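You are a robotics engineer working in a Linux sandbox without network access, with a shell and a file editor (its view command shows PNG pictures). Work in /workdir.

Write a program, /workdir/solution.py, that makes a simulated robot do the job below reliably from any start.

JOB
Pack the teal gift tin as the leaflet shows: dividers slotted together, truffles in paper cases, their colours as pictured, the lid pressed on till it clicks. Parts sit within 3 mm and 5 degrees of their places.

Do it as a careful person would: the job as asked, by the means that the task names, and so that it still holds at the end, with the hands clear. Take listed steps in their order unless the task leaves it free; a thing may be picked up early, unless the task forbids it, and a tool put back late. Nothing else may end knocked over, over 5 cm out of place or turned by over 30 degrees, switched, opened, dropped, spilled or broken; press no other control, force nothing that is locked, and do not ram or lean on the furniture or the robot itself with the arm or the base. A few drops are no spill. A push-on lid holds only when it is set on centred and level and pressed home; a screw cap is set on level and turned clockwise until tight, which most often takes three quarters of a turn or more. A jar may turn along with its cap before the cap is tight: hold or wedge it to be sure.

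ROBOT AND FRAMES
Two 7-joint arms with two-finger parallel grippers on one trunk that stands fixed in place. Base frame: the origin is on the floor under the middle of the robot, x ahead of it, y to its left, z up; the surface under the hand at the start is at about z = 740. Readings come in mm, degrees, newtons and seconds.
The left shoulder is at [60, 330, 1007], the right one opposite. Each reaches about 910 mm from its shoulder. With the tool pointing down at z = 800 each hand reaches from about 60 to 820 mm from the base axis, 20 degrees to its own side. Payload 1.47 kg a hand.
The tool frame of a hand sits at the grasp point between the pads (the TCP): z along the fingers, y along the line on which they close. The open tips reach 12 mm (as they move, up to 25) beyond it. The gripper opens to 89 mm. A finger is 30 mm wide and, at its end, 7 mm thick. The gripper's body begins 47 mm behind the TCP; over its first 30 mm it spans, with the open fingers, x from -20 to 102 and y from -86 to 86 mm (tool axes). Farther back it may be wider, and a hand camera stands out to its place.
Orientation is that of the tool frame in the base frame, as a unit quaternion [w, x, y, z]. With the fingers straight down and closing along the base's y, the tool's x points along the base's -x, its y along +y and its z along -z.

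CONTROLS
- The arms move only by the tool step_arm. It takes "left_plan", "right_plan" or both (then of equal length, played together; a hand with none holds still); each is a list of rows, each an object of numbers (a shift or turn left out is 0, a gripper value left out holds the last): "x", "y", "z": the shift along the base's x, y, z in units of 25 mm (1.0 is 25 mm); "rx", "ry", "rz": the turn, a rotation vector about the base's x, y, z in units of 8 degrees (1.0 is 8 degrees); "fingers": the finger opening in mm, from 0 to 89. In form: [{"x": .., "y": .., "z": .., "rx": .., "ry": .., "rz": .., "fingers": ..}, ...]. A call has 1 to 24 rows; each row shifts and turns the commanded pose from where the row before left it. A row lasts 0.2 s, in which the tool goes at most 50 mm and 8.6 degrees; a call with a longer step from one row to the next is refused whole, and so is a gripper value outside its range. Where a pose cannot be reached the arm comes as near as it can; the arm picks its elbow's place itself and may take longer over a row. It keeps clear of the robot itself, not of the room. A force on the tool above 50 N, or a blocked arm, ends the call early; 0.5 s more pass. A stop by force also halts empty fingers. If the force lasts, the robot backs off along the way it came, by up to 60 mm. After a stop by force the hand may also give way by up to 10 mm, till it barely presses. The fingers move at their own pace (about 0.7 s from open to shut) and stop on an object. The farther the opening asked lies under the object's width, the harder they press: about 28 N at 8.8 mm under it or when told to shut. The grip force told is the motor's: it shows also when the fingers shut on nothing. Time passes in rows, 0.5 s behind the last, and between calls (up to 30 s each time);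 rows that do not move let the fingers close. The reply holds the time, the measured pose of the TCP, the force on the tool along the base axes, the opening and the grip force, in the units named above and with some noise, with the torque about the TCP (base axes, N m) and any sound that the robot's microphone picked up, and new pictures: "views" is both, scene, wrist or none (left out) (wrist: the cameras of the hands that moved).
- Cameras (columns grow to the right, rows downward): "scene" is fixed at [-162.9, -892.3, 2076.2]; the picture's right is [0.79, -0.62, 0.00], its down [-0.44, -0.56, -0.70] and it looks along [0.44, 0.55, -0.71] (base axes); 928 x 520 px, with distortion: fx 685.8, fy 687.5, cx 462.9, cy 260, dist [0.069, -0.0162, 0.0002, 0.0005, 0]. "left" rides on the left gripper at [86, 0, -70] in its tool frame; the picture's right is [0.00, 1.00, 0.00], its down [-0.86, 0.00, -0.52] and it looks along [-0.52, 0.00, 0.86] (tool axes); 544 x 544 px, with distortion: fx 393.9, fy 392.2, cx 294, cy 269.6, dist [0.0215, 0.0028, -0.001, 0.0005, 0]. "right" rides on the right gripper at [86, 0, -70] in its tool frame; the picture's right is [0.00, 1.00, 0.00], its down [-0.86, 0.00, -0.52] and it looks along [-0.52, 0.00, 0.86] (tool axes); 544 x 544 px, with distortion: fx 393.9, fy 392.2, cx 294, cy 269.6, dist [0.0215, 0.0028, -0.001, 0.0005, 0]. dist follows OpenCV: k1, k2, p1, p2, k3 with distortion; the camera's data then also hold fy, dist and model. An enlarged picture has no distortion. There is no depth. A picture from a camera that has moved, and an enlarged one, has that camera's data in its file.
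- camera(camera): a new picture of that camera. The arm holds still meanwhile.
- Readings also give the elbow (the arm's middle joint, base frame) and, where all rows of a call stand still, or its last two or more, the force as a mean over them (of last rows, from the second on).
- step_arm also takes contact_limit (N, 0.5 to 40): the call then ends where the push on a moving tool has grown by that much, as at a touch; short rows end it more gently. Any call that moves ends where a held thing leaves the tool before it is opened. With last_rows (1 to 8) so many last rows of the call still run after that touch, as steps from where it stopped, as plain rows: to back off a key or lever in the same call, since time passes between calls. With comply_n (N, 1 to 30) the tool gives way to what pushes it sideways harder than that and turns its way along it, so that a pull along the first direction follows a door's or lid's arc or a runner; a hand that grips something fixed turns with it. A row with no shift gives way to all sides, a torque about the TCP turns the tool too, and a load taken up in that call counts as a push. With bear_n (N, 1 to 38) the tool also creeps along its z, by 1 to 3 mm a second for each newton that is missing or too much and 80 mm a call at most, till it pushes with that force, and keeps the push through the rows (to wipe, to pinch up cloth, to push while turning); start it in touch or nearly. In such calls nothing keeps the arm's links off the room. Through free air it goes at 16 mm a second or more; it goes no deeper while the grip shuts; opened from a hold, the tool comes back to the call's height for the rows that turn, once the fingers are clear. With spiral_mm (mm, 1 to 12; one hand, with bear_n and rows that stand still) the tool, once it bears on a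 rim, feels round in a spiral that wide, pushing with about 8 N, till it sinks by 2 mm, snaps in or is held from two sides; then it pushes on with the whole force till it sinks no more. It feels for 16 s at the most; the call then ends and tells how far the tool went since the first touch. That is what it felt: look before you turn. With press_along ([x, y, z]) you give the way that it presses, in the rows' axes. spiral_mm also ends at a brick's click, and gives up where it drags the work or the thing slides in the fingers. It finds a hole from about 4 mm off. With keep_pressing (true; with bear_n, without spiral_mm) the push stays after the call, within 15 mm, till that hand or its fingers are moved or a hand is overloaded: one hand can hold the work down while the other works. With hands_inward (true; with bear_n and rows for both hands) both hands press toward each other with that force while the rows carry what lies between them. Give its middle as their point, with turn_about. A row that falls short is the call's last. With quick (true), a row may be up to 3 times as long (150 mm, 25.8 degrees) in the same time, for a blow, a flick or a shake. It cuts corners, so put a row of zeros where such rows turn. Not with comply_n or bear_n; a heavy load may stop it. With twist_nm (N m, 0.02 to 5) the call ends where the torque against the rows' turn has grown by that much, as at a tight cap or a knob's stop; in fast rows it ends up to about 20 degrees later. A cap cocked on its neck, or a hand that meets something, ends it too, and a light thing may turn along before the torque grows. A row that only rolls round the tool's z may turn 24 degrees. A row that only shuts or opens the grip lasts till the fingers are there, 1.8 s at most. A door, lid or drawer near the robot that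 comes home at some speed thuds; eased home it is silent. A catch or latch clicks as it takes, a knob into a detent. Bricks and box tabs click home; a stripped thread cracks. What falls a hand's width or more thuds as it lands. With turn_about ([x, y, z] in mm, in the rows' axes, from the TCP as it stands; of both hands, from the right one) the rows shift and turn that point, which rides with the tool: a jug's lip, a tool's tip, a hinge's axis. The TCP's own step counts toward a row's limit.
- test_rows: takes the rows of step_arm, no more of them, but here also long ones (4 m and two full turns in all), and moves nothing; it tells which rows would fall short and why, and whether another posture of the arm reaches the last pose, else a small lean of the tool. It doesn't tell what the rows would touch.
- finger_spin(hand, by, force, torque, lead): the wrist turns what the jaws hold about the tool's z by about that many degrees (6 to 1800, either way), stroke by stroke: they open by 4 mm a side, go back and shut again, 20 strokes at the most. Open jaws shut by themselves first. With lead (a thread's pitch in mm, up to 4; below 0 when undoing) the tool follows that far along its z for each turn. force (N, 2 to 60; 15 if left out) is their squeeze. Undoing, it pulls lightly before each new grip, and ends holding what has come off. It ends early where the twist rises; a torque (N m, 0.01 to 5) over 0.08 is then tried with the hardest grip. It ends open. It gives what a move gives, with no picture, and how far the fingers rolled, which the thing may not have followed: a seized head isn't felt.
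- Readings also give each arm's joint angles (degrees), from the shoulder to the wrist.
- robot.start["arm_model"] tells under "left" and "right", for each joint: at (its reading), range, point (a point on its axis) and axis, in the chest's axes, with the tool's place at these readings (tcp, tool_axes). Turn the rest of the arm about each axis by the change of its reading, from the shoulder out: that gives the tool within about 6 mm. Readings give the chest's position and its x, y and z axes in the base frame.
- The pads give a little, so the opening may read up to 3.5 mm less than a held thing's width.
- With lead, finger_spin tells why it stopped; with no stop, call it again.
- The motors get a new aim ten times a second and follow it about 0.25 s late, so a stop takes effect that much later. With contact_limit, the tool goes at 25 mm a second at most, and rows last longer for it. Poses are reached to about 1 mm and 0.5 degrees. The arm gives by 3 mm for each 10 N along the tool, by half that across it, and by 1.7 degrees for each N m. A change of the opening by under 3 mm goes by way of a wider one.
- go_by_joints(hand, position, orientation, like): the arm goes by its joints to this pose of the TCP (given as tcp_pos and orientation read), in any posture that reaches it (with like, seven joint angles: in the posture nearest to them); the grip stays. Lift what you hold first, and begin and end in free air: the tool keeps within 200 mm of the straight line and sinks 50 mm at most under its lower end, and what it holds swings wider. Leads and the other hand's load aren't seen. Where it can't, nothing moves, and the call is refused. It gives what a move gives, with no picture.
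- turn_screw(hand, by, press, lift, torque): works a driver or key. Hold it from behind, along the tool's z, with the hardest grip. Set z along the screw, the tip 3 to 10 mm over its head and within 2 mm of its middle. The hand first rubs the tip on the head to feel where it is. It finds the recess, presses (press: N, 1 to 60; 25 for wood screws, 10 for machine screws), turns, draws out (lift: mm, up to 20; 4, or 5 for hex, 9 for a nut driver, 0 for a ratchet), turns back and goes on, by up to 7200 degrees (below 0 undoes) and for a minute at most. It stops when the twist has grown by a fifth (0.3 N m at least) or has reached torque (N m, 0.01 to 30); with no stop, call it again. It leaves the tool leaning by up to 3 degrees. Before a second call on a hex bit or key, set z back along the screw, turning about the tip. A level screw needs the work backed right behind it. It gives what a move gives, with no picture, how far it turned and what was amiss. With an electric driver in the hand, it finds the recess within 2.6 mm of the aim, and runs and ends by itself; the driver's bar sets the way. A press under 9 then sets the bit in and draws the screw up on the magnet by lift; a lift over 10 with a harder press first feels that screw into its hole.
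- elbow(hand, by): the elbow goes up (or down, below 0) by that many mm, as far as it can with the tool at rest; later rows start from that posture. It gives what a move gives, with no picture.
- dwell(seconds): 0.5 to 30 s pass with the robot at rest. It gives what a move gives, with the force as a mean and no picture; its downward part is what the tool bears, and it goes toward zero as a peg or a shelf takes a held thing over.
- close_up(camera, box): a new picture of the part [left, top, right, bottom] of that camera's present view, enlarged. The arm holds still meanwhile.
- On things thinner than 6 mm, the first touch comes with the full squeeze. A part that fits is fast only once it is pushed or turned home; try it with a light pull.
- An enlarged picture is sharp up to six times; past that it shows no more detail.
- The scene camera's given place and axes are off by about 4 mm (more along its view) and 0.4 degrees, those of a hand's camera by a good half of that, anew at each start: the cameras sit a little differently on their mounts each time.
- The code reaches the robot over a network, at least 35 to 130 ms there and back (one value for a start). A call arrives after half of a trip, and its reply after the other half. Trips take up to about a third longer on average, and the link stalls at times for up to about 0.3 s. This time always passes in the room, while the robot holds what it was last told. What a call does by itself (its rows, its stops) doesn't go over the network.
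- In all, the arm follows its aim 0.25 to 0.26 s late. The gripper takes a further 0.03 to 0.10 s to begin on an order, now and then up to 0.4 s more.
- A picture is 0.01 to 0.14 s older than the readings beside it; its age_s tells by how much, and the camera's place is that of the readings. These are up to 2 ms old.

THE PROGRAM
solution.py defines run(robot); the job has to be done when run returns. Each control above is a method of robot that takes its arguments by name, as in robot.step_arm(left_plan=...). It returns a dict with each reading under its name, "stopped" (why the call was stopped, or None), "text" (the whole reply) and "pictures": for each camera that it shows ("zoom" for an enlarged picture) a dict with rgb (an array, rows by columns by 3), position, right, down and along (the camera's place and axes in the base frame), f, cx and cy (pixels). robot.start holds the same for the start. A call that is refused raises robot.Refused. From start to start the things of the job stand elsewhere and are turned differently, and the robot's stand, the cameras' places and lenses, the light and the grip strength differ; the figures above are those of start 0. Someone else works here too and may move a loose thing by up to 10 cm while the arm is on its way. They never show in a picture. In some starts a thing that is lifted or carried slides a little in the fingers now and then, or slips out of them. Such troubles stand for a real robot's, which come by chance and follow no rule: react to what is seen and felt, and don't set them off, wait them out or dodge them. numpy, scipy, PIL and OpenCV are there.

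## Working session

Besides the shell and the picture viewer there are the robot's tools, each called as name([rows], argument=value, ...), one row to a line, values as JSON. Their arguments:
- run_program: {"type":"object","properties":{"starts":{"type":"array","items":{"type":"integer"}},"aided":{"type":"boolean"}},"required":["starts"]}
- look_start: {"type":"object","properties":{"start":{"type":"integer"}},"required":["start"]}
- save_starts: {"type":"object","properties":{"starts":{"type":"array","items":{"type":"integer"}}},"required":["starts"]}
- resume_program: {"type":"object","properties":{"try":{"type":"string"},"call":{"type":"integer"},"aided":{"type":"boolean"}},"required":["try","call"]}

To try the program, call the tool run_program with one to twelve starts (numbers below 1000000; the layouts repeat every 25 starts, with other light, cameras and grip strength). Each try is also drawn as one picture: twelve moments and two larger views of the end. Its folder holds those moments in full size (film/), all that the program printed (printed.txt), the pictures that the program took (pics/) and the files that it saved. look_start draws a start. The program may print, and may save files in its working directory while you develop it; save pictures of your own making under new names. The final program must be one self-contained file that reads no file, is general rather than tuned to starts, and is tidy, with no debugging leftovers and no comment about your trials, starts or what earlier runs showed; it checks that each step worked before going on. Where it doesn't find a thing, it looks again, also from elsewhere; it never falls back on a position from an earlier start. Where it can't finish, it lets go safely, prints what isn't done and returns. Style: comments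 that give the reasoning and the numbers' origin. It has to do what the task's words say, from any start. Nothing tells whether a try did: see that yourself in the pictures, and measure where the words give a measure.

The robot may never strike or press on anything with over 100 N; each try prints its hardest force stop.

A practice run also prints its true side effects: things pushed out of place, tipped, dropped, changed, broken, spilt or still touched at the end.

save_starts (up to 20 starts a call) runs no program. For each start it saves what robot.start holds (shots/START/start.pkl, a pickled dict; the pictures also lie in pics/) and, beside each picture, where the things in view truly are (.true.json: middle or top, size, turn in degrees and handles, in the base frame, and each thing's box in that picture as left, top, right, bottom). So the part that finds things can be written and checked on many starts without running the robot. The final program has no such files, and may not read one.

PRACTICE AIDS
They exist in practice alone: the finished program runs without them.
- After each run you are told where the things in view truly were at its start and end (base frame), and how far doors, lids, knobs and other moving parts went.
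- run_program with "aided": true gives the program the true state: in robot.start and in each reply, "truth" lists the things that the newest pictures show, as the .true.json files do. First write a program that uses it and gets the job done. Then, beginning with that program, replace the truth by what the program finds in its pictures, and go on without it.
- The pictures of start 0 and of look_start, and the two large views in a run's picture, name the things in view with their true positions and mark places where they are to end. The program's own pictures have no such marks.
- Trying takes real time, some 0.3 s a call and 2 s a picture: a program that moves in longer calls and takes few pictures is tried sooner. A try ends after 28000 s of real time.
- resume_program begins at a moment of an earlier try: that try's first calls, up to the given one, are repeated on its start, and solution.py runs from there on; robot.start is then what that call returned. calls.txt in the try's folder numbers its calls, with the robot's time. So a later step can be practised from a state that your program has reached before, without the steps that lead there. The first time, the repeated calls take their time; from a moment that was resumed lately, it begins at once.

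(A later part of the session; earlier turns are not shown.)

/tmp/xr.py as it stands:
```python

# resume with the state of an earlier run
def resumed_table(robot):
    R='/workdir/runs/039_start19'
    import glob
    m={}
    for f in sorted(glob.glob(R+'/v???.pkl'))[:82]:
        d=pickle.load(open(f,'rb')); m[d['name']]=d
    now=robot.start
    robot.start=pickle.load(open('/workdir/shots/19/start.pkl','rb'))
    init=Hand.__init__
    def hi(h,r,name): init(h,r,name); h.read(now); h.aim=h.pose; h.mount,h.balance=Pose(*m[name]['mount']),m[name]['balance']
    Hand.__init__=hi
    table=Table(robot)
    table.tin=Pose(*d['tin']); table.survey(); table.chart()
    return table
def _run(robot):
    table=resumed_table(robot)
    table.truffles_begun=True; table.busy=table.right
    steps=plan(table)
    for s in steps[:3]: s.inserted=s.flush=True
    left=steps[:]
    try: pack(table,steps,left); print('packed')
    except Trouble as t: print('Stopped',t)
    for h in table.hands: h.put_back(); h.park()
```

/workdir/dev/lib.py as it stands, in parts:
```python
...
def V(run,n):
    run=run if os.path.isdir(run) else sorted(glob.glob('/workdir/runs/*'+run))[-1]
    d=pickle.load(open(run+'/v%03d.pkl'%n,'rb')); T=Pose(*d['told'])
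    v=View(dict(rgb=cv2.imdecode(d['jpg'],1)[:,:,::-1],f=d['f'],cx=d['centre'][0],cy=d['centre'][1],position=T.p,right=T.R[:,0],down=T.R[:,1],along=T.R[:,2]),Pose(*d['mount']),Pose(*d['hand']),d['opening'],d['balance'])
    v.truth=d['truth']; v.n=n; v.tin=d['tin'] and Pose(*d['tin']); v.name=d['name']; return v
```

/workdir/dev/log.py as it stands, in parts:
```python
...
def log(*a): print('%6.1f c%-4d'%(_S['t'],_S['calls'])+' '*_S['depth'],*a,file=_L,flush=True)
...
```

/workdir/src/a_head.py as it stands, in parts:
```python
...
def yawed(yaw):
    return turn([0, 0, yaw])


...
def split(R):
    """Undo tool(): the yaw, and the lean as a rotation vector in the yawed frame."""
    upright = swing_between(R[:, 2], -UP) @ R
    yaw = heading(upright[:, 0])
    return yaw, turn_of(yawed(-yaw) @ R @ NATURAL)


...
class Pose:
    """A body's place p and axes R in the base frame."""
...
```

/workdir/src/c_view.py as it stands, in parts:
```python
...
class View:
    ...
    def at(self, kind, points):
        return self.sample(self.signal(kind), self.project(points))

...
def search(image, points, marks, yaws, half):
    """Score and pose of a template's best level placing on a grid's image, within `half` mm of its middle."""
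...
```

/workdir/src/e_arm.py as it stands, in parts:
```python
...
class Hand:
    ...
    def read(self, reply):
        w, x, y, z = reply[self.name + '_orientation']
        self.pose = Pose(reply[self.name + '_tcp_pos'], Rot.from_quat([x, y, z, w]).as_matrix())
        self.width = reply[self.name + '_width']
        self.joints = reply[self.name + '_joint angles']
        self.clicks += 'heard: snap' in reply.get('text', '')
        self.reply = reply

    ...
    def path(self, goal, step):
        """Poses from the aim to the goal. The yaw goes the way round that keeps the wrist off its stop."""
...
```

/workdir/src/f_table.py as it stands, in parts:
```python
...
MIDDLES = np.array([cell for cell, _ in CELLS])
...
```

```bash
cd /workdir; cat src/i_truffles.py src/j_lid.py src/k_run.py; cat dev/log.py
```

```text
class Truffle:
    """A step: a truffle goes into a case. The fingers don't fit into the case, so it is let go just over it.

    The pads flick a truffle as they spring back, and it rolls; least so from the lightest grip on its very middle.
    """

    WIDTH, SQUEEZE = 31., 0.8               # the opening on a truffle, and how much less is asked: some 1.5 N
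    PAST_MIDDLE = 0.7                       # so far the fingertips reach round it
    LET_GO = 35.                            # from 36 mm a finger would push the tin's end wall
    CAP = 14.                               # the opening that rests on its top and leaves the fingers room to move

    def __init__(self, table, name, case, kind):
        self.table, self.name, self.case, self.kind = table, name, case, kind
        self.limit, self.misses = 1.75, 0

    @property
    def seat(self):
        return self.case.seat + TRUFFLE_SEAT * UP

    @property
    def offsets(self):
        """How far the truffle and its case are off the middle of the cell."""
        return (np.array(self.case.filling[1:]) - self.seat) * [1, 1, 0]

    def done(self, view):
        if self.case.filling and self.case.filling[0] == self.kind and np.linalg.norm(self.offsets, axis=1).max() < self.limit:
            self.limit = 2.7
            return True
        return False

    def work(self):
        self.table.truffles_begun = True
        if not self.case.filling:
            self.put(*self.take(*self.table.find(self.kind + ' truffle', self.leads, self.examine)))
        elif self.case.filling[0] == self.kind:
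            self.nudge(self.table.station(self.table.busy))
        else:
            raise Trouble('a truffle of another colour has fallen into its case')

    def leads(self, view, near, half):
        """The leaflet behind the board shows truffles too."""
        return [(score, p) for score, p, kind in spot_truffles(view, np.r_[near[:2], DISH + TRUFFLE_STANDS], half)
                if kind == self.kind and not self.table.on_leaflet(p)]

    def locate(self, views, p, half):
        """With two pictures the height is found as well, for a truffle that has rolled off the dish."""
        finds = [find for find in spot_truffles(views[-1], p, half) if find[2] == self.kind]
        if finds:
            middle = min(finds, key=lambda find: np.linalg.norm(find[1] - p))[1]
            truffle, share = fit(views, truffle_outline, Pose(middle, np.eye(3)), [5, 5, 8 * len(views[1:]), 0, 0, 0], [7, 4, 3, 3])
            return truffle.p if share > 0.4 else None

    def examine(self, p):
        table = self.table
        hand = table.station(table.right if table.right.distance(p) < 780 else table.left)
        views = [hand.look_down(p, 210, 60)]
        p = self.locate(views, p, 35)
        if p is None:
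            return None
        p = views[0].on_level(views[0].project(p), table.ground(p) + TRUFFLE_STANDS)[0]
        grasp = self.grasp(hand, p, [other for _, other, _ in spot_truffles(views[0], p, 60) if np.linalg.norm(other - p) > 20])
        hand.travel(raised(grasp), fingers=46)
        views.append(hand.look(p, 55))
        p = self.locate(views, p, 12)
        if p is not None:
            ground = min((COUNTER, BOARD, DISH, BOARD + LID_TOP), key=lambda z: abs(z + TRUFFLE_STANDS - p[2]))
            if abs(ground + TRUFFLE_STANDS - p[2]) < 2.5:
                p[2] = ground + TRUFFLE_STANDS
            return hand, p, grasp.R

    def grasp(self, hand, p, others):
        """The way round in which the open fingers have room beside the tin and the other truffles."""
        fingers = np.array([[x, y, 0] for x in (-16, 0, 16) for y in (-30, -23, 23, 30)])
        options = []
        for aside in range(-90, 90, 15):
            yaw = hand.chain.azimuth(p) + aside
            points = p + fingers @ yawed(yaw).T
            room = min([self.table.off_tin(points).min(), 4] + [np.linalg.norm(points - other, axis=1).min() - TRUFFLE for other in others])
            options.append((room - abs(wrap(aside - 60 * self.misses, 180)) / 45, yaw))
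        return pitched(hand, p, self.WIDTH, [yaw for _, yaw in sorted(options, reverse=True)])

    def take(self, hand, p, R):
        """A first pinch tells the truffle's width between these facets, so that the second can be light."""
        grasp = at_tips(p + self.PAST_MIDDLE * R[:, 2], R, self.WIDTH)
        if hand.approach(grasp, 18) < 2.5:
            hand.settle(grasp.p)
            hand.grip(self.WIDTH - 2.5)
        width = hand.width
        if not -1.7 < width - self.WIDTH < 2.5:
            self.misses += 1
            hand.release(46)
            raise Trouble('the fingers missed the truffle')
        hand.grip(width + 4)
        hand.grip(width - self.SQUEEZE)
        held = hand.pose.into(p) * [1, 0, 1]
        hand.lift(self.LET_GO)
        return hand, held

    def goal(self, hand, held, lean):
        """The fingers close along the tin and stay over the dividers, which a touch would swivel. They thicken 8 mm
        from their tips, so at an end wall they stop that much under the tin's rim."""
        yaws = hand.outward(self.seat, self.table.tin.yaw + np.array([90, -90]))
        R = turn(lean) @ tool(yaws[0])
        tips = TIN_RIM - 7 if abs(self.case.cell[0]) > 1 else TIN_FLOOR + CARD_HEIGHT + 1.5
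        tips += BOARD + 16 * np.sin(np.radians(np.linalg.norm(lean)))
        pose = Pose(self.seat - R @ held, R)
        return pose.shifted((tips - pose.out([0, 0, tip_length(self.WIDTH)])[2]) * UP)

    def put(self, hand, held):
        lean = turn_of(swing_between(-UP, hand.aim.R[:, 2]))
        self.table.carry_round(hand, self.case.cell, self.goal(hand, held, lean).R)
        for _ in range(4):
            hand.travel(raised(self.goal(hand, held, lean)))
            steady, _ = self.table.follow_tin(hand)
            goal = self.goal(hand, held, lean)
            if steady and hand.approach(goal, 3 + max(BOARD + TIN_RIM - 7 - goal.out([0, 0, 25])[2], 3), touch=2) < 3:
                hand.settle(goal.p)
                hand.release()
                return
        raise Trouble('the truffle will not go in')

    def nudge(self, hand):
        """Rest both fingertips on the truffle's top, so that it can't roll, and draw it along with its case."""
        self.limit = min(self.limit + 0.2, 2.4)
        start, way = self.offsets[0], -self.offsets.mean(0)
        R = tool(hand.outward(self.seat, heading(way) + np.array([90, -90]))[0])
        hand.travel(raised(at_tips(self.seat + start, R)), fingers=self.CAP)
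        if self.table.follow_tin(hand)[0]:
            hand.approach(at_tips(self.seat + start + 14.3 * UP, R, self.CAP), 5, touch=1.5, beyond=2)
            hand.move(hand.aim, bear=2.5)
            hand.shift(way + 0.5 * unit(way), step=1, bear=2.5)
            hand.shift(15 * UP, step=5)
class Lid:
    """The last step: the lid is taken by its knob, set on level and pressed till it clicks."""

    name = 'the lid'
    PRESS = 28.                             # N; it clicks at about 18

    def __init__(self, table):
        self.table, self.lid, self.clicks, self.presses = table, None, None, 0

    @property
    def seat(self):
        return self.table.tin @ Pose(LID_SEAT * UP, np.eye(3))

    def heard(self):
        return sum(hand.clicks for hand in self.table.hands)

    def covers(self, view):
        """Whether the lid is on the tin; it is not looked for there before it has been taken up."""
        self.lid = None
        if self.clicks is not None:
            lid, share = spot_lid(view, self.seat.p, self.seat.p[2], 20)
            self.lid = lid if share > 0.5 else None
        return self.lid is not None

    def centred(self):
        return np.linalg.norm(self.lid.p - self.seat.p) < 2.5 and abs(wrap(self.lid.yaw - self.seat.yaw, 180)) < 2

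    def done(self, view):
        return self.covers(view) and self.centred() and self.heard() > self.clicks

    def work(self):
        if self.lid is not None and self.centred() and self.presses < 2:
            self.press(self.table.station(self.table.busy))
        elif self.lid is not None:
            self.put(*self.take(self.table.station(self.table.busy), self.lid))
        else:
            self.put(*self.take(*self.table.find('lid', lids, self.examine, keep=True)))

    def examine(self, p):
        hand = self.table.station(self.table.nearest(p)[0])
        lid, share = spot_lid(hand.look_down(p, 250, 135), p, BOARD, 30)
        if share > 0.5:
            return hand, lid

    def take(self, hand, lid):
        grasp = pitched(hand, lid.out([0, 0, KNOB_TOP - 11]), 22, [hand.chain.azimuth(lid.p)])
        hand.travel(raised(grasp), fingers=40)
        if hand.approach(grasp, 16) < 3:
            hand.grip(0)
        if not 18 < hand.width < 25:
            hand.release(40)
            raise Trouble('the fingers missed the knob')
        held = hand.pose.inverse() @ lid
        self.clicks, self.presses = self.heard(), 0
        hand.lift(36)
        return hand, held

    def put(self, hand, held):
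        for _ in range(5):
            def goal():
                return max((way @ held.inverse() for way in both_ways(self.seat)),
                           key=lambda pose: hand.chain.ease(pose.p, pose.R))
            hand.travel(goal().shifted(30 * UP))
            hand.check(hand.width > 18)
            steady, view = self.table.follow_tin(hand)
            lid, share = fit([view], lid_outline, hand.pose @ held, [3, 3, 3, 3, 3, 3], [5, 3, 1.5, 1.2])
            if share > 0.5:
                held = hand.pose.inverse() @ lid
            if steady:
                hand.move(goal().shifted(20 * UP))
                missing = hand.approach(goal(), 14, touch=3)
                if missing < 4:
                    hand.shift(-14 * UP, step=2, touch=self.PRESS)
                    hand.release()
                    return
                hand.shift(15 * UP)
        raise Trouble('the lid will not go on')

    def press(self, hand):
        self.presses += 1
        knob = at_tips(self.seat.out([0, 0, KNOB_TOP]), tool(hand.chain.azimuth(self.seat.p)))
        hand.travel(raised(knob), fingers=0)
        if self.table.follow_tin(hand)[0]:
            hand.move(knob.shifted(-14 * UP), step=2, touch=self.PRESS + 4 * self.presses)
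            hand.shift(15 * UP)
def plan(table):
    """The leaflet's steps, in its order."""
    dividers = [Divider(table, 'the long divider', LONG, 0, 0), Divider(table, 'the first short divider', SHORT, 26, 90),
                Divider(table, 'the second short divider', SHORT, -26, 90)]
    cases = [Case(table, f'paper case {n}', cell) for n, (cell, _) in enumerate(CELLS, 1)]
    truffles = [Truffle(table, f'truffle {n} ({kind})', case, kind)
                for n, (case, (_, kind)) in enumerate(zip(cases, CELLS), 1)]
    return dividers + cases + truffles + [Lid(table)]


def pack(table, steps, left):
    """Look into the tin, work on the first step that isn't done, and look again. `left` keeps what remains to do."""
    lid, tries = steps[-1], dict.fromkeys(steps, 0)
    while tries[left[0]] < 10:
        try:
            table.busy.put_back()
            view = table.inspect()
            due = next((step for step in ([lid] if lid.covers(view) else steps) if not step.done(view)), None)
            if due is None:
                return
            left[:] = steps[steps.index(due):]
            due.work()
        except Trouble as trouble:
            tries[left[0]] += 4 * isinstance(trouble, Lost)     # the table has been searched twice over by then
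            print(f'{left[0].name}: {trouble}')
        tries[left[0]] += 1
    raise Trouble(f'{left[0].name} did not work out')


def run(robot):
    table = Table(robot)
    steps = plan(table)
    left = steps[:]
    try:
        table.find_tin()
        table.chart()
        table.station(table.left)
        for hand in table.hands[::-1]:
            table.calibrate(hand)
        pack(table, steps, left)
        print('The tin is packed.')
    except Trouble as trouble:
        print(f'Stopped: {trouble}. Not done:', ', '.join(step.name for step in left))
    for hand in (table.busy, table.other(table.busy)):
        for act in (hand.put_back, hand.park):
            try:
                act()
            except Trouble as trouble:
                print(f'Clearing the {hand.name} hand: {trouble}')

# ---- dev logging (not part of the final program)
import pickle, traceback, os, functools
np.set_printoptions(suppress=True,precision=2,linewidth=200)
_L=open('log.txt','w'); _S=dict(n=0,t=0.,calls=0,truth={},depth=0)
def log(*a): print('%6.1f c%-4d'%(_S['t'],_S['calls'])+' '*_S['depth'],*a,file=_L,flush=True)
def fmt(x):
    if isinstance(x,Pose): return '<%.1f,%.1f,%.1f y%.1f t%.1f>'%(*x.p,x.yaw,min(x.tilt,180-x.tilt) if x.R[2,2]<0 else x.tilt)
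    if isinstance(x,Hand): return x.name
    if isinstance(x,View): return 'v%03d'%getattr(x,'n',-1)
    if isinstance(x,(tuple,list)): return '('+' '.join(fmt(y) for y in x[:7])+')'
    if isinstance(x,(float,np.floating)): return '%.2f'%x
    if isinstance(x,np.ndarray): return str(x.round(1)) if x.size<7 else 'arr'
    if callable(x): return x.__name__
    if hasattr(x,'table'): return x.name
    if isinstance(x,Table): return ''
    return str(x)[:60]
def wrap_fn(owner,name,pre=False,post=None):
    f=getattr(owner,name) if owner else globals()[name]
    @functools.wraps(f)
    def g(*a,**k):
        if pre: log('>',name,*map(fmt,a)); _S['depth']+=1
        try: r=f(*a,**k)
        except Exception as e:
            if pre: _S['depth']-=1; log('!',name,repr(e))
            raise
        if pre: _S['depth']-=1
        if not pre or r is not None or post: log('=',name,*([] if pre else map(fmt,a)),'->',fmt(r),post(*a) if post else '')
        return r
    setattr(owner,name,g) if owner else globals().__setitem__(name,g)
def rel_truth(table):
    T=_S['truth']; tin=[t for t in T if t['name']=='gift tin'] if T else []
    if not tin: return ''
    P=Pose(np.array(tin[0]['centre'])-[0,0,22.5],table.tin.R); out='TRUE tin %s y%s (est-true %s);'%(tin[0]['centre'],tin[0]['yaw'],(table.tin.p-P.p)[:2].round(1))
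    for t in T:
        q=P.into(t['centre'])
        if t is not tin[0] and abs(q[0])<90 and abs(q[1])<64:
            if 'divider' in t['name']: out+=' %s%s y%d t%d'%(t['name'][0],q.round(0).astype(int),wrap(t['yaw']-P.yaw,90),t['tilt'])
            else: c=MIDDLES[np.argmin(np.linalg.norm(MIDDLES[:,:2]-q[:2],axis=1))]; out+=' %s%s%s'%(t['name'][:2],(q-c).round(0).astype(int),'t%d'%t['tilt'] if t['tilt'] else '')
    return out
def near_truth(p):
    if not _S['truth']: return ''
    t=min(_S['truth'],key=lambda t:np.linalg.norm(np.array(t['centre'])-p)); return 'TRUE %s %s y%s t%s'%(t['name'],t['centre'],t['yaw'],t['tilt'])
class Spy:
    def __init__(s,r): s.r=r; s.start=r.start; s.Refused=r.Refused
    def __getattr__(s,n):
        f=getattr(s.r,n)
        def g(**k):
            try: r=f(**k)
            except s.Refused as e: log('* REFUSED',n,str(e)[:200]); raise
            _S['calls']+=1; _S['t']=r.get('time',_S['t'])
            if 'truth' in r: T=r['truth']; _S['truth']=T['things'] if isinstance(T,dict) else T
            for hn in ('left','right'):
                e=abs(r.get(hn+'_elbow',[0,0,0])[1])
                if e>425 and e>_S.get('e'+hn,0)+8 and _S['calls']>2: log('* ELBOW',hn,r[hn+'_elbow'],r[hn+'_joint angles'])
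                if e: _S['e'+hn]=e
            if 'left the tool' in (r.get('stopped') or ''): log('* SLIP at',r['left_tcp_pos'],r['right_tcp_pos'])
            if n!='close_up' and (r['stopped'] and 'as was asked' not in r['stopped'] or 'heard' in r['text'] or 'short' in r['text'].split('truth')[0]):
                log('*',r['stopped'],[l[:200] for l in r['text'].split('\n') if ('heard' in l or 'short' in l) and not l.startswith('truth') and 'divider' not in l])
            return r
        return g
_look=Hand.look
def look(self,target=None,radius=None):
    v=_look(self,target,radius); _S['n']+=1; v.n=_S['n']
    raw=np.clip((v.rgb-2)/self.balance+.5,0,255).astype(np.uint8)
    pickle.dump(dict(jpg=cv2.imencode('.jpg',raw[:,:,::-1],[cv2.IMWRITE_JPEG_QUALITY,97,cv2.IMWRITE_JPEG_SAMPLING_FACTOR,0x111111])[1],f=v.f,centre=v.centre,told=(v.told.p,v.told.R),mount=(self.mount.p,self.mount.R),hand=(v.hand.p,v.hand.R),opening=v.opening,balance=self.balance,truth=_S['truth'],name=self.name,tin=_S.get('table') and _S['table'].tin and (_S['table'].tin.p,_S['table'].tin.R)),open('v%03d.pkl'%v.n,'wb'))
    return v
Hand.look=look
_ti=Table.__init__
def ti(self,robot): _S['table']=self; _ti(self,robot)
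Table.__init__=ti
for n in ('survey','find_tin','move_tin'): wrap_fn(Table,n,True,lambda t,*a:fmt(t.tin)+' v%d'%_S['n'])
wrap_fn(Table,'calibrate',True,lambda t,h:'%s %s %s eye %s '%(h.mount.p,turn_of(h.mount.R),fmt(t.tin),(h.pose@h.eye).p-camera_pose(_S['last']).p if 'last' in _S else '')+rel_truth(t))
wrap_fn(Table,'inspect',False,lambda t:rel_truth(t)); wrap_fn(Table,'follow_tin',False,lambda t,h:fmt(t.tin)+' '+near_truth(h.tips)); wrap_fn(Table,'free_spot'); wrap_fn(Table,'plan_tin')
wrap_fn(Hand,'approach',False,lambda h,g,*a:'err %s'%(h.pose.p-g.p)[:2].round(1)); wrap_fn(Hand,'grip',False,lambda h,o:'%.1fN'%h.reply[h.name+'_finger_force'])
for n in ('spot_standing','spot_held','fit_case','spot_lid','fit_fallen'): 
    def mk(n):
        f=globals()[n]
        def g(*a,**k):
            r=f(*a,**k)
            if (n!='spot_lid' or a[3]<100) and (_S['depth'] or n in ('spot_lid','fit_fallen') or n=='spot_standing' and a[3]>10): log('=',n,fmt(a[0]),fmt(r),near_truth(r[0].p))
            return r
        globals()[n]=g
    mk(n)
for C in (Divider,Case,Truffle,Lid):
    for n in ('take','insert','scoop','draw_out','hand_over','press','straighten','fetch','centre','put','watch','nudge'):
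        if hasattr(C,n) and (C,n)!=(Truffle,'watch'): wrap_fn(C,n,True)
wrap_fn(Truffle,'examine',False,lambda s,p:near_truth(p))
def quiet(C,post):
    f=C.done
    def g(s,v):
        r=f(s,v); txt='%s %s'%(r,post(s))
        if not r or not getattr(s,'_was',False): log('= done',s.name,fmt(v),txt)
        s._was=r; return r
    C.done=g
quiet(Case,lambda s:s.case and fmt((s.case.p-s.seat)[:2])+' t%d'%s.case.tilt); quiet(Divider,lambda s:s.card and 'skew %.1f flush %s'%(s.skew,s.flush)); quiet(Truffle,lambda s:s.case.filling and '%s %s'%(s.case.filling[0],s.offsets[:,:2].ravel().round(1))); quiet(Lid,lambda s:s.lid and fmt(s.lid))
_mv=Hand.move
def mv(h,goal,*a,**k):
    r=_mv(h,goal,*a,**k)
    if k.get('give') or (k.get('touch') or 0)>5: log('= push',h.name,'tips',fmt(h.tips),'short by %.1f'%(h.pose.p[2]-goal.p[2]))
    return r
Hand.move=mv
_run=run
def run(robot):
    try: _run(Spy(robot))
    except Exception: log(traceback.format_exc()); print(traceback.format_exc()[-600:])
    print('t=%.0f calls=%d pics=%d'%(_S['t'],_S['calls'],_S['n']))
```

```bash
cd /workdir; cat src/c_view.py; cat dev/lib.py dev/show.py dev/sub.py dev/resume.sh; grep -n "" runs/041_start32/log.txt | sed -n 1,90p | cut -c1-230
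```

```text
def camera_pose(picture):
    axes = np.array([picture['right'], picture['down'], picture['along']], float).T
    return Pose(picture['position'], Rot.from_matrix(axes).as_matrix())


class View:
    """A distortion-free picture, its camera's pose and the hand that took it."""

    def __init__(self, picture, mount, hand, opening, balance):
        self.rgb = picture['rgb'].astype(np.float32) * balance + 2
        self.f, self.centre = picture['f'], np.array([picture['cx'], picture['cy']])
        self.told = camera_pose(picture)
        self.camera = self.told @ mount
        self.hand, self.opening = hand, opening
        self.made = {}

    def signal(self, kind):
        if kind not in self.made:
            self.made[kind] = kind(*np.moveaxis(cv2.GaussianBlur(self.rgb, (0, 0), 0.7), -1, 0)).astype(np.float32)
        return self.made[kind]

    def project(self, points):
        X = self.camera.into(points)
        return self.centre + self.f * X[..., :2] / np.maximum(X[..., 2:], 1)

    def sees(self, points, margin=0.):
        """Which points lie in the picture and are not behind the hand's own fingers."""
        uv = self.project(points)
        seen = np.all((uv > margin) & (uv < np.array(self.rgb.shape[1::-1]) - 1 - margin), axis=-1)
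        eye, X = self.hand.into(self.camera.p), self.hand.into(points)
        tip = tip_length(self.opening)
        for x in (17, 6, -6, -17):                  # slices through the fingers' width
            share = (eye[0] - x) / np.maximum(eye[0] - X[..., 0], 1e-6)
            y, z = np.abs(eye[1] + share * (X[..., 1] - eye[1])), eye[2] + share * (X[..., 2] - eye[2])
            outer = self.opening / 2 + np.where(z > tip - 7, 8, np.where(z > tip - 36, 15, 45))
            seen &= ~((share < 1) & (z < tip + 2) & (y > self.opening / 2 - 2) & (y < outer))
        return seen

    def sample(self, image, uv):
        uv = np.asarray(uv, np.float32)
        grid = uv if uv.ndim == 3 else uv.reshape(1, -1, 2)
        got = cv2.remap(image, grid, None, cv2.INTER_LINEAR, borderMode=cv2.BORDER_REPLICATE)
        return got if uv.ndim == 3 else got[0]

    def at(self, kind, points):
        return self.sample(self.signal(kind), self.project(points))

    def on_level(self, uv, z):
        rays = np.c_[(np.atleast_2d(uv) - self.centre) / self.f, np.ones(len(np.atleast_2d(uv)))] @ self.camera.R.T
        return self.camera.p + rays * ((z - self.camera.p[2]) / rays[:, 2:])


def grid(centre, half, step):
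    """Points of a level square; rows run along y, columns along x."""
    ticks = np.arange(-half, half + step / 2, step)
    x, y = np.meshgrid(centre[0] + ticks, centre[1] + ticks)
    return np.stack([x, y, np.full_like(x, centre[2])], -1)


def match(image, step, marks, yaw=0.):
    """How well a template, a list of (samples, weight), fits at each place of an image with `step` mm pixels.

    The image may be an edge_map; then each entry of the template must run one way.
    """
    if callable(image):
        return sum(match(image(yawed(yaw) @ m[0, 6:9]), step, [(m, weight)], yaw) for m, weight in marks)
    half = int(max(np.linalg.norm(m[:, :2], axis=1).max() for m, _ in marks) / step) + 2
    kernel = np.zeros((2 * half + 1,) * 2, np.float32)
    for m, weight in marks:
        col, row = np.rint(m[:, :2] @ yawed(yaw)[:2, :2].T / step + half).astype(int).T
        np.add.at(kernel, (row, col), weight / len(m))
    return cv2.filter2D(image.astype(np.float32), -1, kernel, borderType=cv2.BORDER_CONSTANT)


def search(image, points, marks, yaws, half):
    """Score and pose of a template's best level placing on a grid's image, within `half` mm of its middle."""
    best, allowed = (-np.inf, None), np.abs(points - points.mean((0, 1))).max(-1) <= half
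    for yaw in yaws:
        score = np.where(allowed, match(image, points[0, 1, 0] - points[0, 0, 0], marks, yaw), -9)
        at = np.unravel_index(score.argmax(), score.shape)
        if score[at] > best[0]:
            best = (score[at], Pose(points[at], yawed(yaw)))
    return best


def peaks(score, points, least, apart):
    """The grid's points where the score tops `least` and all within `apart` mm, best first."""
    tops = (score > least) & (score == ndimage.maximum_filter(score, 5))
    return distinct(list(zip(score[tops], points[tops])), apart)


def distinct(finds, apart):
    """Of finds (score, place, ...) that lie within `apart` mm of each other keep the best; best first."""
    kept = []
    for find in sorted(finds, key=lambda find: -find[0]):
        if all(np.linalg.norm((find[1] - other[1])[:2]) > apart for other in kept):
            kept.append(find)
    return kept


def segment(a, b, outward, spacing=2.):
    """Edge samples from a to b, as rows of point, tangent and the direction that leads off the body."""
    a, b = np.array(a, float), np.array(b, float)
    n = max(1, int(np.linalg.norm(b - a) / spacing))
    points = a + (np.arange(n)[:, None] + 0.5) / n * (b - a)
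    return np.c_[points, np.tile(np.r_[unit(b - a), outward], (n, 1))]


def rectangle(half_x, half_y, z, corner=0., spacing=2.):
    """Edge samples of a level rectangle's four sides, stopping `corner` short of its corners."""
    sides = []
    for s in (1, -1):
        sides.append(segment([corner - half_x, s * half_y, z], [half_x - corner, s * half_y, z], [0, s, 0], spacing))
        sides.append(segment([s * half_x, corner - half_y, z], [s * half_x, half_y - corner, z], [s, 0, 0], spacing))
    return np.vstack(sides)


def circle(radius, z=0., n=48):
    """Edge samples of a level circle."""
    angle = np.arange(n) * 2 * np.pi / n
    out = np.c_[np.cos(angle), np.sin(angle), np.zeros(n)]
    return np.c_[radius * out + z * UP, np.cross(UP, out), out]


def inward(samples):
    return samples * np.repeat([1, 1, -1], 3)


def find_edges(view, pose, samples, kind, contrast, reach):
    """Seek each sample's edge within `reach` mm: the place where the signal drops most on the way off the body."""
    P = pose.out(samples[:, :3])
    uv = view.project(P)
    along = unit(view.project(P + 0.1 * samples[:, 3:6] @ pose.R.T) - uv + 1e-9)
    normal = along[:, ::-1] * [1, -1]
    normal *= np.sign(np.sum(normal * (view.project(P + 0.1 * samples[:, 6:9] @ pose.R.T) - uv), 1))[:, None]
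    scale = view.f / np.linalg.norm(pose.p - view.camera.p)
    step = max(0.5, 0.1 * scale)
    ticks = np.arange(-np.ceil(reach * scale / step) - 8, np.ceil(reach * scale / step) + 9) * step
    lines = uv[:, None] + ticks[None, :, None] * normal[:, None]
    profile = sum(view.sample(view.signal(kind), lines + 0.3 * scale * k * along[:, None]) for k in (-1, 0, 1)) / 3
    size = (lambda change: change) if profile.ndim == 2 else (lambda change: np.linalg.norm(change, axis=-1))
    drop = size(-ndimage.gaussian_filter1d(profile, 1.6, axis=1, order=1))
    i = 8 + drop[:, 8:-8].argmax(1)
    n = np.arange(len(i))
    before, peak, after = drop[n, i - 1], drop[n, i], drop[n, i + 1]
    offset = ticks[i] + step * np.clip((after - before) / np.maximum(2 * (2 * peak - before - after), 1e-9), -1, 1)
    seen = view.sees(P, 3)
    good = seen & (size(profile[n, i - 6] - profile[n, i + 6]) > contrast) & (peak >= before) & (peak >= after)
    return P, normal, offset, seen, good


def fit(views, outline, pose, slack, reaches, mount_slack=None):
    """Move a body till its outline lies on the pictures' edges.

    outline(eye) gives a list of (samples, signal, least contrast) for an eye in the body's frame; `slack` is
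    how far the body may be off along and about its axes. With `mount_slack` the camera's place on the hand is
    fitted too. Returns the pose and the share of the visible outline that lies on an edge.
    """
    slack = np.r_[slack, np.zeros(6) if mount_slack is None else mount_slack] + 1e-4
    total, share = np.zeros(12), 0.
    for reach in reaches:
        rows, misses, count = [], [], 0
        for view in views:
            for samples, kind, contrast in outline(pose.into(view.camera.p)):
                P, normal, offset, seen, good = find_edges(view, pose, samples, kind, contrast, reach)
                count += seen.sum()
                P, normal, offset = P[good], normal[good], offset[good]
                X = view.camera.into(P)
                push = np.c_[normal, -np.sum(normal * X[:, :2], 1) / X[:, 2]]      # mm of edge shift per mm
                body = push @ view.camera.R.T @ pose.R
                rows.append(np.c_[body, np.radians(np.cross(pose.into(P), body)), -push, -np.radians(np.cross(X, push))])
                misses.append(offset * X[:, 2] / view.f)
        J, miss = np.vstack(rows), np.concatenate(misses)
        if len(miss) < 8:
            return pose, 0.
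        d = np.zeros(12)
        for width in np.geomspace(reach, max(reach / 6, 0.2), 6):
            weight = 1 / (1 + ((miss - J @ d) / width) ** 2) ** 2 / max(0.4, reach / 3) ** 2
            d = np.linalg.solve((J.T * weight) @ J + np.diag(slack ** -2), (J.T * weight) @ miss - total / slack ** 2)
        total += d
        pose = pose.nudged(d[:6])
        if mount_slack is not None:
            for view in views:
                view.camera = view.camera.nudged(d[6:])
        share = np.sum(np.abs(miss - J @ d) < 0.45 * max(1, reach / 1.5)) / max(count, 1)
    return pose, share
import glob,pickle,sys,time,os
for f in sorted(glob.glob('/workdir/src/*.py')): exec(compile(open(f).read(),f,'exec'))
np.set_printoptions(suppress=True,precision=2,linewidth=170)
TOLD=Pose([85.6,0,-69.6],np.array([[0,1,0],unit([-0.855,0,-0.518]),unit([-0.518,0,0.855])]).T)
def load(path,mount=LEVEL,balance=1.,opening=89):
    p,r=pickle.load(open(path if path.endswith('.pkl') else path+'.pkl','rb'))
    v=View(p,mount,LEVEL,opening,balance); v.hand=v.told@TOLD.inverse(); v.reply=r; v.name=path
    return v
def true(run,name):
    return [t for k,t in pickle.load(open(run+'/things.pkl','rb')).items() if name in k[0]]
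def draw(view,pose,outline,im=None,col=(255,0,255)):
    im=np.clip(view.rgb,0,255).astype(np.uint8).copy() if im is None else im
    for s,_,_ in outline(pose.into(view.camera.p)):
        for u in view.project(pose.out(s[:,:3])): cv2.circle(im,(int(round(u[0])),int(round(u[1]))),0,col,-1)
    return im
def sheet(ims,nc,name,size=None):
    ims=[cv2.resize(i,(size,size),interpolation=cv2.INTER_AREA) if size else i for i in ims]
    ims=[np.dstack([i]*3) if i.ndim==2 else i for i in ims]
    ims=[np.clip(i,0,255).astype(np.uint8) for i in ims]
    while len(ims)%nc: ims.append(ims[0]*0)
    cv2.imwrite('/workdir/v/%s.png'%name,np.vstack([np.hstack(ims[i:i+nc]) for i in range(0,len(ims),nc)])[:,:,::-1])
def dataset(run):
    """balance and mount per hand"""
    f=run+'/cal.pkl'
    if os.path.exists(f): return {h:(Pose(*m),b) for h,(m,b) in pickle.load(open(f,'rb')).items()}
    out={}
    for h,names in (('left',['s0','s1']),('right',['s2'])):
        B=white_balance([pickle.load(open(run+'/%s.pkl'%n,'rb'))[0] for n in names])
        if h=='left': p0,_=spot_tin(load(run+'/s1',balance=B),[580,80],200)
        vs=[load(g,balance=B) for g in sorted(glob.glob(run+'/tin_%s?.pkl'%h))]
        t=bool(true(run,'gift')[0]['tilt'])
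        p,sh=fit(vs,lambda e:tin_outline(e,True),p0,[9,9,2 if t else .2,3*t,3*t,5],[7,4,2,1.2,1.2],[3,3,3,.4,.4,.4])
        out[h]=(vs[0].told.inverse()@vs[0].camera,B)
    pickle.dump({h:((m.p,m.R),b) for h,(m,b) in out.items()},open(f,'wb')); return out
def near_true(run,name,p):
    return min(true(run,name),key=lambda t:np.linalg.norm(np.array(t['centre'])-p))
def V(run,n):
    run=run if os.path.isdir(run) else sorted(glob.glob('/workdir/runs/*'+run))[-1]
    d=pickle.load(open(run+'/v%03d.pkl'%n,'rb')); T=Pose(*d['told'])
    v=View(dict(rgb=cv2.imdecode(d['jpg'],1)[:,:,::-1],f=d['f'],cx=d['centre'][0],cy=d['centre'][1],position=T.p,right=T.R[:,0],down=T.R[:,1],along=T.R[:,2]),Pose(*d['mount']),Pose(*d['hand']),d['opening'],d['balance'])
    v.truth=d['truth']; v.n=n; v.tin=d['tin'] and Pose(*d['tin']); v.name=d['name']; return v
exec(open('/workdir/dev/lib.py').read())
# show.py ncols size run:n,n,n ...
ims=[]
for a in sys.argv[3:]:
    run,ns=a.split(':')
    for n in ns.split(','):
        im=cv2.resize(np.clip(255*(V(run,int(n)).rgb/255)**.8,0,255).astype(np.uint8),(int(sys.argv[2]),)*2,interpolation=cv2.INTER_AREA); cv2.putText(im,run+':'+n,(4,14),0,.45,(255,255,0),1); ims.append(im)
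sheet(ims,int(sys.argv[1]),'a')
def sub(f,a,b):
    f='/workdir/src/'+[x for x in __import__('os').listdir('/workdir/src') if x.startswith(f)][0] if len(f)==1 else f
    s=open(f).read(); assert s.count(a)==1,(f,a[:60],s.count(a)); open(f,'w').write(s.replace(a,b))
#!/bin/bash
# resume.sh RUN VIEW [extra]
cd /workdir; sed "s/@RUN@/$1/; s/@VIEW@/$2/; s/@START@/${1##*start}/" dev/x_resume.py > /tmp/xr.py; dev/build.sh /tmp/xr.py $3
1:   7.5 c2    > find_tin 
2:   7.5 c2     > survey 
3:  28.3 c18    = survey -> None None v5
4:  35.0 c21   = find_tin -> None <530.8,186.1,753.5 y-2.2 t0.0> v6
5:  35.0 c21   > calibrate  right
6:  66.6 c32   = calibrate -> None [-1.56 -2.35  4.11] [ 0.08 -0.15  0.42] <530.4,185.9,752.9 y-2.6 t0.1> eye  TRUE tin [531.0, 186.0, 776.0] y-2.0 (est-true [-0.6 -0.1]);
7:  66.6 c32   > calibrate  left
8:  96.0 c50   = calibrate -> None [-0.15 -1.19 -0.42] [-0.15  0.09  0.11] <530.7,185.9,752.9 y-2.3 t0.1> eye  TRUE tin [531.0, 186.0, 776.0] y-2.0 (est-true [-0.3 -0.1]);
9: 101.5 c52   = inspect  -> v018 TRUE tin [531.0, 186.0, 776.0] y-2.0 (est-true [-0.1 -0.3]);
10: 101.5 c52   = done the long divider v018 False None
11: 108.0 c54   = spot_standing v019 (<744.5,374.8,771.0 y-89.9 t0.0> 0.99) TRUE long divider [745.0, 375.0, 771.0] y-90.0 t0
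12: 108.0 c54   > take the long divider left <744.5,374.8,771.0 y-89.9 t0.0>
13: 119.0 c58    = approach left <744.5,374.8,799.3 y-89.9 t0.0> 13.00 -> -1.26 err [-0.1 -0.1]
14: 120.4 c59    = grip left 0 -> 1.70 23.8N
15: 123.4 c61   = take -> (left <0.0,0.0,28.3 y0.0 t0.0>) 
16: 123.4 c61   > insert the long divider left <0.0,0.0,28.3 y0.0 t0.0>
17: 126.6 c63    = follow_tin  left -> (True v020) <530.3,186.0,752.9 y-2.2 t0.1> TRUE long divider [527.0, 186.0, 844.0] y-3.0 t0
18: 126.6 c63    > watch the long divider left <0.0,0.0,28.3 y0.0 t0.0>
19: 131.2 c66     = spot_held v021 (<527.2,185.7,842.8 y-2.5 t0.6> 0.71) TRUE long divider [527.0, 186.0, 844.0] y-3.0 t0
20: 139.6 c68    = watch -> <-0.9,0.0,28.6 y0.0 t0.4> 
21: 149.7 c76    = approach left <531.1,186.0,842.5 y-2.2 t0.4> 0.00 -> 0.33 err [-1.3 -0.3]
22: 153.1 c77    = push left tips [530.2 186.  776.2] short by -0.1
23: 154.3 c78    = grip left 10 -> 10.20 0.0N
24: 159.3 c82   = inspect  -> v022 TRUE tin [530.0, 186.0, 776.0] y-2.0 (est-true [-0.3 -0.6]); l[-1  0 19] y0 t0
25: 159.3 c82   = done the long divider v022 False skew 0.1 flush False
26: 159.3 c82   > press the long divider left
27: 163.8 c84    = follow_tin  left -> (True v023) <529.4,185.5,752.9 y-2.1 t0.1> TRUE gift tin [530.0, 186.0, 776.0] y-2.0 t0
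28: 168.2 c86    = push left tips [585.7 182.6 785.9] short by 5.1
29: 173.8 c89    = push left tips [478.2 187.4 785.9] short by 5.0
30: 181.8 c95   = inspect  -> v024 TRUE tin [530.0, 186.0, 776.0] y-2.0 (est-true [-0.4 -0.5]); l[ 0  0 19] y0 t0
31: 181.8 c95   = done the long divider v024 True skew 0.0 flush True
32: 181.8 c95   = done the first short divider v024 False None
33: 188.0 c99   = spot_standing v025 (<671.4,375.2,771.0 y-89.8 t0.0> 0.99) TRUE short divider [671.0, 375.0, 771.0] y-90.0 t0
34: 188.0 c99   > take the first short divider left <671.4,375.2,771.0 y-89.8 t0.0>
35: 200.0 c104   = approach left <671.3,399.2,799.3 y-89.8 t0.0> 13.00 -> 0.34 err [0.5 2.3]
36: 201.5 c105   = grip left 0 -> 1.60 24.1N
37: 204.5 c107  = take -> (left <24.0,0.0,28.3 y0.0 t0.0>) 
38: 204.5 c107  > insert the first short divider left <24.0,0.0,28.3 y0.0 t0.0>
39: 210.4 c112   = follow_tin  left -> (True v026) <529.6,185.7,752.9 y-2.1 t0.1> TRUE short divider [553.0, 181.0, 842.0] y-92.0 t0
40: 210.4 c112   > watch the first short divider left <24.0,0.0,28.3 y0.0 t0.0>
41: 210.4 c112   = watch -> <24.0,0.0,28.3 y0.0 t0.0> 
42: 218.5 c118   = approach left <556.5,208.8,842.1 y-92.1 t0.1> 0.00 -> 0.01 err [ 0.2 -0.2]
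43: 221.6 c119   = push left tips [557.4 206.8 788.4] short by 12.6
44: 222.8 c120   = grip left 10 -> 9.90 0.1N
45: 229.2 c124  = inspect  -> v027 TRUE tin [530.0, 186.0, 776.0] y-2.0 (est-true [-0.2 -0.4]); l[ 0  0 19] y0 t0 s[26 -4 39] y0 t24
46: 229.2 c124  = done the first short divider v027 False skew 2.8 flush False
47: 229.2 c124  > press the first short divider left
48: 232.9 c126   = follow_tin  left -> (True v028) <529.5,185.3,752.9 y-2.1 t0.1> TRUE short divider [556.0, 181.0, 792.0] y-92.0 t24
49: 236.7 c128   = push left tips [558.8 210.9 794.1] short by 13.3
50: 240.5 c131   = push left tips [557.9 158.1 816.8] short by 36.0
51: 246.3 c136  = inspect  -> v029 TRUE tin [530.0, 186.0, 776.0] y-2.0 (est-true [-0.1 -1. ]); l[ 0  0 19] y0 t0 s[26 -6 39] y0 t24
52: 246.3 c136  = done the first short divider v029 False skew 2.6 flush False
53: 246.3 c136  > press the first short divider left
54: 249.8 c138   = follow_tin  left -> (True v030) <529.3,185.3,752.9 y-2.3 t0.1> TRUE short divider [556.0, 179.0, 792.0] y-93.0 t24
55: 253.8 c140   = push left tips [558.4 208.8 794.9] short by 14.1
56: 257.6 c143   = push left tips [559.5 159.5 815.6] short by 34.8
57: 262.4 c147  = inspect  -> v031 TRUE tin [530.0, 185.0, 776.0] y-2.0 (est-true [-0.3 -0.3]); l[ 1  0 20] y0 t0 s[26 -7 40] y0 t25
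58: 262.4 c147  = done the first short divider v031 False skew 3.0 flush False
59: 262.4 c147  > press the first short divider left
60: 265.9 c149   = follow_tin  left -> (True v032) <529.9,184.8,752.9 y-2.4 t0.1> TRUE short divider [556.0, 177.0, 793.0] y-93.0 t25
61: 269.9 c151   = push left tips [558.4 209.8 793.5] short by 12.7
62: 273.6 c154   = push left tips [556.2 157.1 816.1] short by 35.3
63: 279.4 c159  = inspect  -> v033 TRUE tin [530.0, 185.0, 776.0] y-3.0 (est-true [-0.2 -0.9]); l[ 0 -1 19] y0 t0 s[26 -9 40] y0 t25
64: 279.4 c159  = done the first short divider v033 False skew 3.3 flush False
65: 279.4 c159  > press the first short divider left
66: 282.9 c161   = follow_tin  left -> (True v034) <529.7,184.3,752.9 y-2.5 t0.1> TRUE short divider [556.0, 175.0, 793.0] y-92.0 t25
67: 286.8 c163   = push left tips [558.6 208.4 793.3] short by 12.5
68: 290.8 c166   = push left tips [557.1 158.8 815.1] short by 34.3
69: 297.8 c172  = inspect  -> v035 TRUE tin [530.0, 184.0, 776.0] y-3.0 (est-true [ 0.2 -0.1]); l[ 1  0 20] y0 t0 s[27 -8 40] y0 t25
70: 297.8 c172  = done the first short divider v035 False skew 3.7 flush False
71: 297.8 c172  > press the first short divider left
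72: 300.9 c174   = follow_tin  left -> (True v036) <530.3,183.8,752.9 y-2.8 t0.1> TRUE short divider [557.0, 175.0, 793.0] y-92.0 t25
73: 304.8 c176   = push left tips [559.9 210.1 792.5] short by 11.7
74: 308.7 c179   = push left tips [556.7 155.4 815.9] short by 35.1
75: 316.5 c186  = inspect  -> v037 TRUE tin [531.0, 184.0, 776.0] y-3.0 (est-true [-0.7 -0.6]); l[ 0 -1 19] y0 t0 s[ 25 -10  40] y0 t25
76: 316.5 c186  = done the first short divider v037 False skew 3.0 flush False
77: 316.5 c186  > press the first short divider left
78: 320.3 c188   = follow_tin  left -> (True v038) <530.2,183.5,752.9 y-2.9 t0.1> TRUE short divider [556.0, 173.0, 793.0] y-93.0 t25
79: 324.4 c190   = push left tips [559.2 207.7 792.4] short by 11.6
80: 328.1 c193   = push left tips [555.2 157.  816. ] short by 35.2
81: 333.9 c198  = inspect  -> v039 TRUE tin [531.0, 183.0, 776.0] y-3.0 (est-true [-0.4  0.1]); l[ 0  0 19] y0 t0 s[26 -7 40] y0 t25
82: 333.9 c198  = done the first short divider v039 False skew 2.9 flush False
83: 333.9 c198  > press the first short divider left
84: 341.0 c203   = follow_tin  left -> (True v040) <530.6,183.0,752.9 y-3.1 t0.1> TRUE short divider [557.0, 175.0, 793.0] y-94.0 t25
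85: 345.0 c205   = push left tips [558.1 207.8 793.7] short by 12.9
86: 349.1 c208   = push left tips [558.6 157.6 814.9] short by 34.1
87: 353.9 c212  = inspect  -> v041 TRUE tin [531.0, 183.0, 776.0] y-4.0 (est-true [ 0.2 -1.1]); l[ 1 -1 20] y0 t0 s[27 -9 40] y0 t25
88: 353.9 c212  = done the first short divider v041 False skew 2.8 flush False
89: 353.9 c212  > press the first short divider left
90: 357.1 c214   = follow_tin  left -> (True v042) <530.9,182.0,752.9 y-3.5 t0.1> TRUE short divider [557.0, 172.0, 793.0] y-94.0 t25
```

```bash
cd /workdir; python3 - <<'P'
import glob,re,collections
out=collections.defaultdict(list); nw=0; tot=0
for f in sorted(glob.glob('runs/0[34]*/log.txt')):
    cur=None; L=open(f).read().split('\n')
    for i,l in enumerate(L):
        m=re.search(r'> (insert|press|take|straighten) the (long|first|second)',l)
        if m: cur=(m.group(1),'long' if m.group(2)=='long' else 'short')
        if '> put' in l or '> take paper' in l: cur=None
        m=re.search(r'short by (-?[\d.]+)',l)
        if m and cur and cur[0]=='insert': out[cur].append((float(m.group(1)),f.split('/')[1]))
        if '> watch' in l:
            tot+=1
            if '= watch' in L[i+1]: print('no vantage',f,l[:90])
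        m=re.search(r'spot_held v\d+ \(<.*> ([\d.]+)\)',l)
        if m: out['share'].append((float(m.group(1)),f.split('/')[1]))
print(tot)
for k,v in out.items():
    v=sorted(v); print(k,len(v),[x[0] for x in v[::max(1,len(v)//25)]], v[-14:] if k!='share' else v[:10])
P
```

```text
no vantage runs/039_start19/log.txt  127.5 c66    > watch the long divider left <0.0,0.0,28.3 y0.0 t0.0>
no vantage runs/041_start32/log.txt  210.4 c112   > watch the first short divider left <24.0,0.0,28.3 y0.0 t0.0>
no vantage runs/041_start44/log.txt  126.5 c66    > watch the long divider left <0.0,0.0,28.3 y0.0 t0.0>
129
share 126 [0.4, 0.48, 0.53, 0.59, 0.64, 0.66, 0.68, 0.69, 0.7, 0.71, 0.72, 0.73, 0.74, 0.75, 0.75, 0.77, 0.77, 0.78, 0.79, 0.79, 0.81, 0.82, 0.84, 0.86, 0.91, 0.93] [(0.4, '037_start18'), (0.42, '041_start40'), (0.45, '039_start12'), (0.46, '038_start23'), (0.47, '041_start28'), (0.48, '038_start3'), (0.5, '034_start20'), (0.5, '041_start38'), (0.51, '038_start24'), (0.51, '039_start24')]
('insert', 'long') 45 [-1.6, -1.2, -1.1, -1.1, -1.1, -0.7, -0.5, -0.5, -0.4, -0.4, -0.4, -0.3, -0.3, -0.1, -0.1, -0.1, -0.0, 0.1, 0.1, 0.2, 0.2, 0.3, 0.3, 0.4, 0.4, 0.6, 0.7, 0.7, 0.8, 0.8, 0.8, 0.8, 1.0, 1.0, 1.2, 1.2, 1.3, 1.3, 1.4, 1.5, 1.5, 1.8, 2.0, 2.3, 2.6] [(0.8, '041_start40'), (1.0, '039_start4'), (1.0, '041_start49'), (1.2, '031_start8'), (1.2, '038_start20'), (1.3, '038_start23'), (1.3, '041_start30'), (1.4, '041_start42'), (1.5, '034_start2'), (1.5, '034_start20'), (1.8, '039_start8'), (2.0, '039_start16'), (2.3, '041_start38'), (2.6, '039_start12')]
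('insert', 'short') 77 [-1.1, -0.6, -0.6, -0.4, -0.3, -0.0, 0.1, 0.2, 0.3, 0.4, 0.5, 0.5, 0.6, 0.7, 0.8, 0.9, 1.0, 1.1, 1.2, 1.4, 1.5, 1.8, 3.9, 9.2, 11.1, 12.6] [(1.8, '037_start18'), (2.9, '036_start1'), (3.2, '041_start49'), (3.9, '037_start18'), (4.3, '038_start24'), (7.4, '036_start1'), (9.2, '039_start12'), (10.0, '039_start6'), (10.5, '041_start36'), (11.1, '038_start1'), (12.0, '037_start9'), (12.0, '041_start40'), (12.6, '041_start32'), (15.0, '041_start40')]
```

```bash
cd /workdir; cat > dev/t_x.py <<'P'
exec(open('/workdir/dev/lib.py').read())
import re
res={'put':[],'centre':[]}
for f in sorted(glob.glob('runs/03[5-9]*/log.txt')+glob.glob('runs/04*/log.txt')):
    cur=None
    for l in open(f):
        m=re.search(r'> (\w+) (paper case (\d))?',l)
        if m and m.group(1) in('put','centre','take','insert','press','nudge','straighten'): cur=(m.group(1),int(m.group(3))) if m.group(3) and m.group(1)!='take' else None
        m=re.search(r'follow_tin  (\w+) -> \(True v(\d+)\)',l)
        if m and cur:
            v=V(os.path.dirname(f),int(m.group(2)))
            seat=v.tin.out(MIDDLES[cur[1]-1])
            P=Pose(seat,yawed(v.hand.yaw)).out([[x,y,12] for x in (0,3,6) for y in (-16.5,16.5)])
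            a=v.at(brown,P).mean()
            b=v.at(brown,v.hand.out([[x,s*y,21] for x,y in ((12,13),(6,15),(16,10),(18,4)) for s in (1,-1)])).mean()
            res[cur[0]].append((round(float(a),2),round(float(b),2),f.split('/')[1],int(m.group(2))))
for k,v in res.items():
    print(k,len(v)); v.sort(); print(v[:8]); print(v[-8:]); v.sort(key=lambda x:x[1]); print(v[:5]); print(v[-5:])
P
python3 dev/t_x.py
```

```text
put 166
[(0.0, 0.0, '038_start20', 48), (0.0, 0.0, '039_start6', 59), (0.0, 0.01, '038_start23', 48), (0.0, 0.06, '041_start46', 43), (0.0, 0.09, '041_start36', 40), (0.0, 0.15, '041_start49', 58), (0.0, 0.16, '041_start42', 67), (0.0, 0.17, '041_start44', 51)]
[(0.0, 0.94, '038_start10', 60), (0.0, 0.95, '039_start24', 64), (0.0, 0.96, '038_start3', 77), (0.0, 0.98, '041_start37', 52), (0.0, 0.99, '041_start40', 45), (0.0, 1.0, '039_start16', 46), (0.0, 1.0, '041_start37', 55), (0.0, 1.0, '041_start40', 40)]
[(0.0, 0.0, '038_start20', 48), (0.0, 0.0, '039_start6', 59), (0.0, 0.01, '038_start23', 48), (0.0, 0.06, '041_start46', 43), (0.0, 0.09, '041_start36', 40)]
[(0.0, 0.98, '041_start37', 52), (0.0, 0.99, '041_start40', 45), (0.0, 1.0, '039_start16', 46), (0.0, 1.0, '041_start37', 55), (0.0, 1.0, '041_start40', 40)]
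centre 28
[(0.25, 0.0, '038_start24', 111), (0.57, 0.0, '040_start19', 9), (0.68, 0.0, '039_start4', 55), (0.72, 0.0, '039_start24', 58), (0.74, 0.0, '038_start24', 116), (0.76, 0.0, '038_start10', 72), (0.79, 0.0, '038_start1', 71), (0.81, 0.0, '041_start30', 48)]
[(1.0, 0.0, '039_start0', 48), (1.0, 0.0, '039_start14', 42), (1.0, 0.0, '039_start14', 44), (1.0, 0.0, '039_start14', 55), (1.0, 0.0, '039_start2', 49), (1.0, 0.0, '041_start42', 58), (1.0, 0.0, '041_start42', 88), (1.0, 0.0, '041_start46', 48)]
[(0.25, 0.0, '038_start24', 111), (0.57, 0.0, '040_start19', 9), (0.68, 0.0, '039_start4', 55), (0.72, 0.0, '039_start24', 58), (0.74, 0.0, '038_start24', 116)]
[(1.0, 0.0, '039_start14', 55), (1.0, 0.0, '039_start2', 49), (1.0, 0.0, '041_start42', 58), (1.0, 0.0, '041_start42', 88), (1.0, 0.0, '041_start46', 48)]
```

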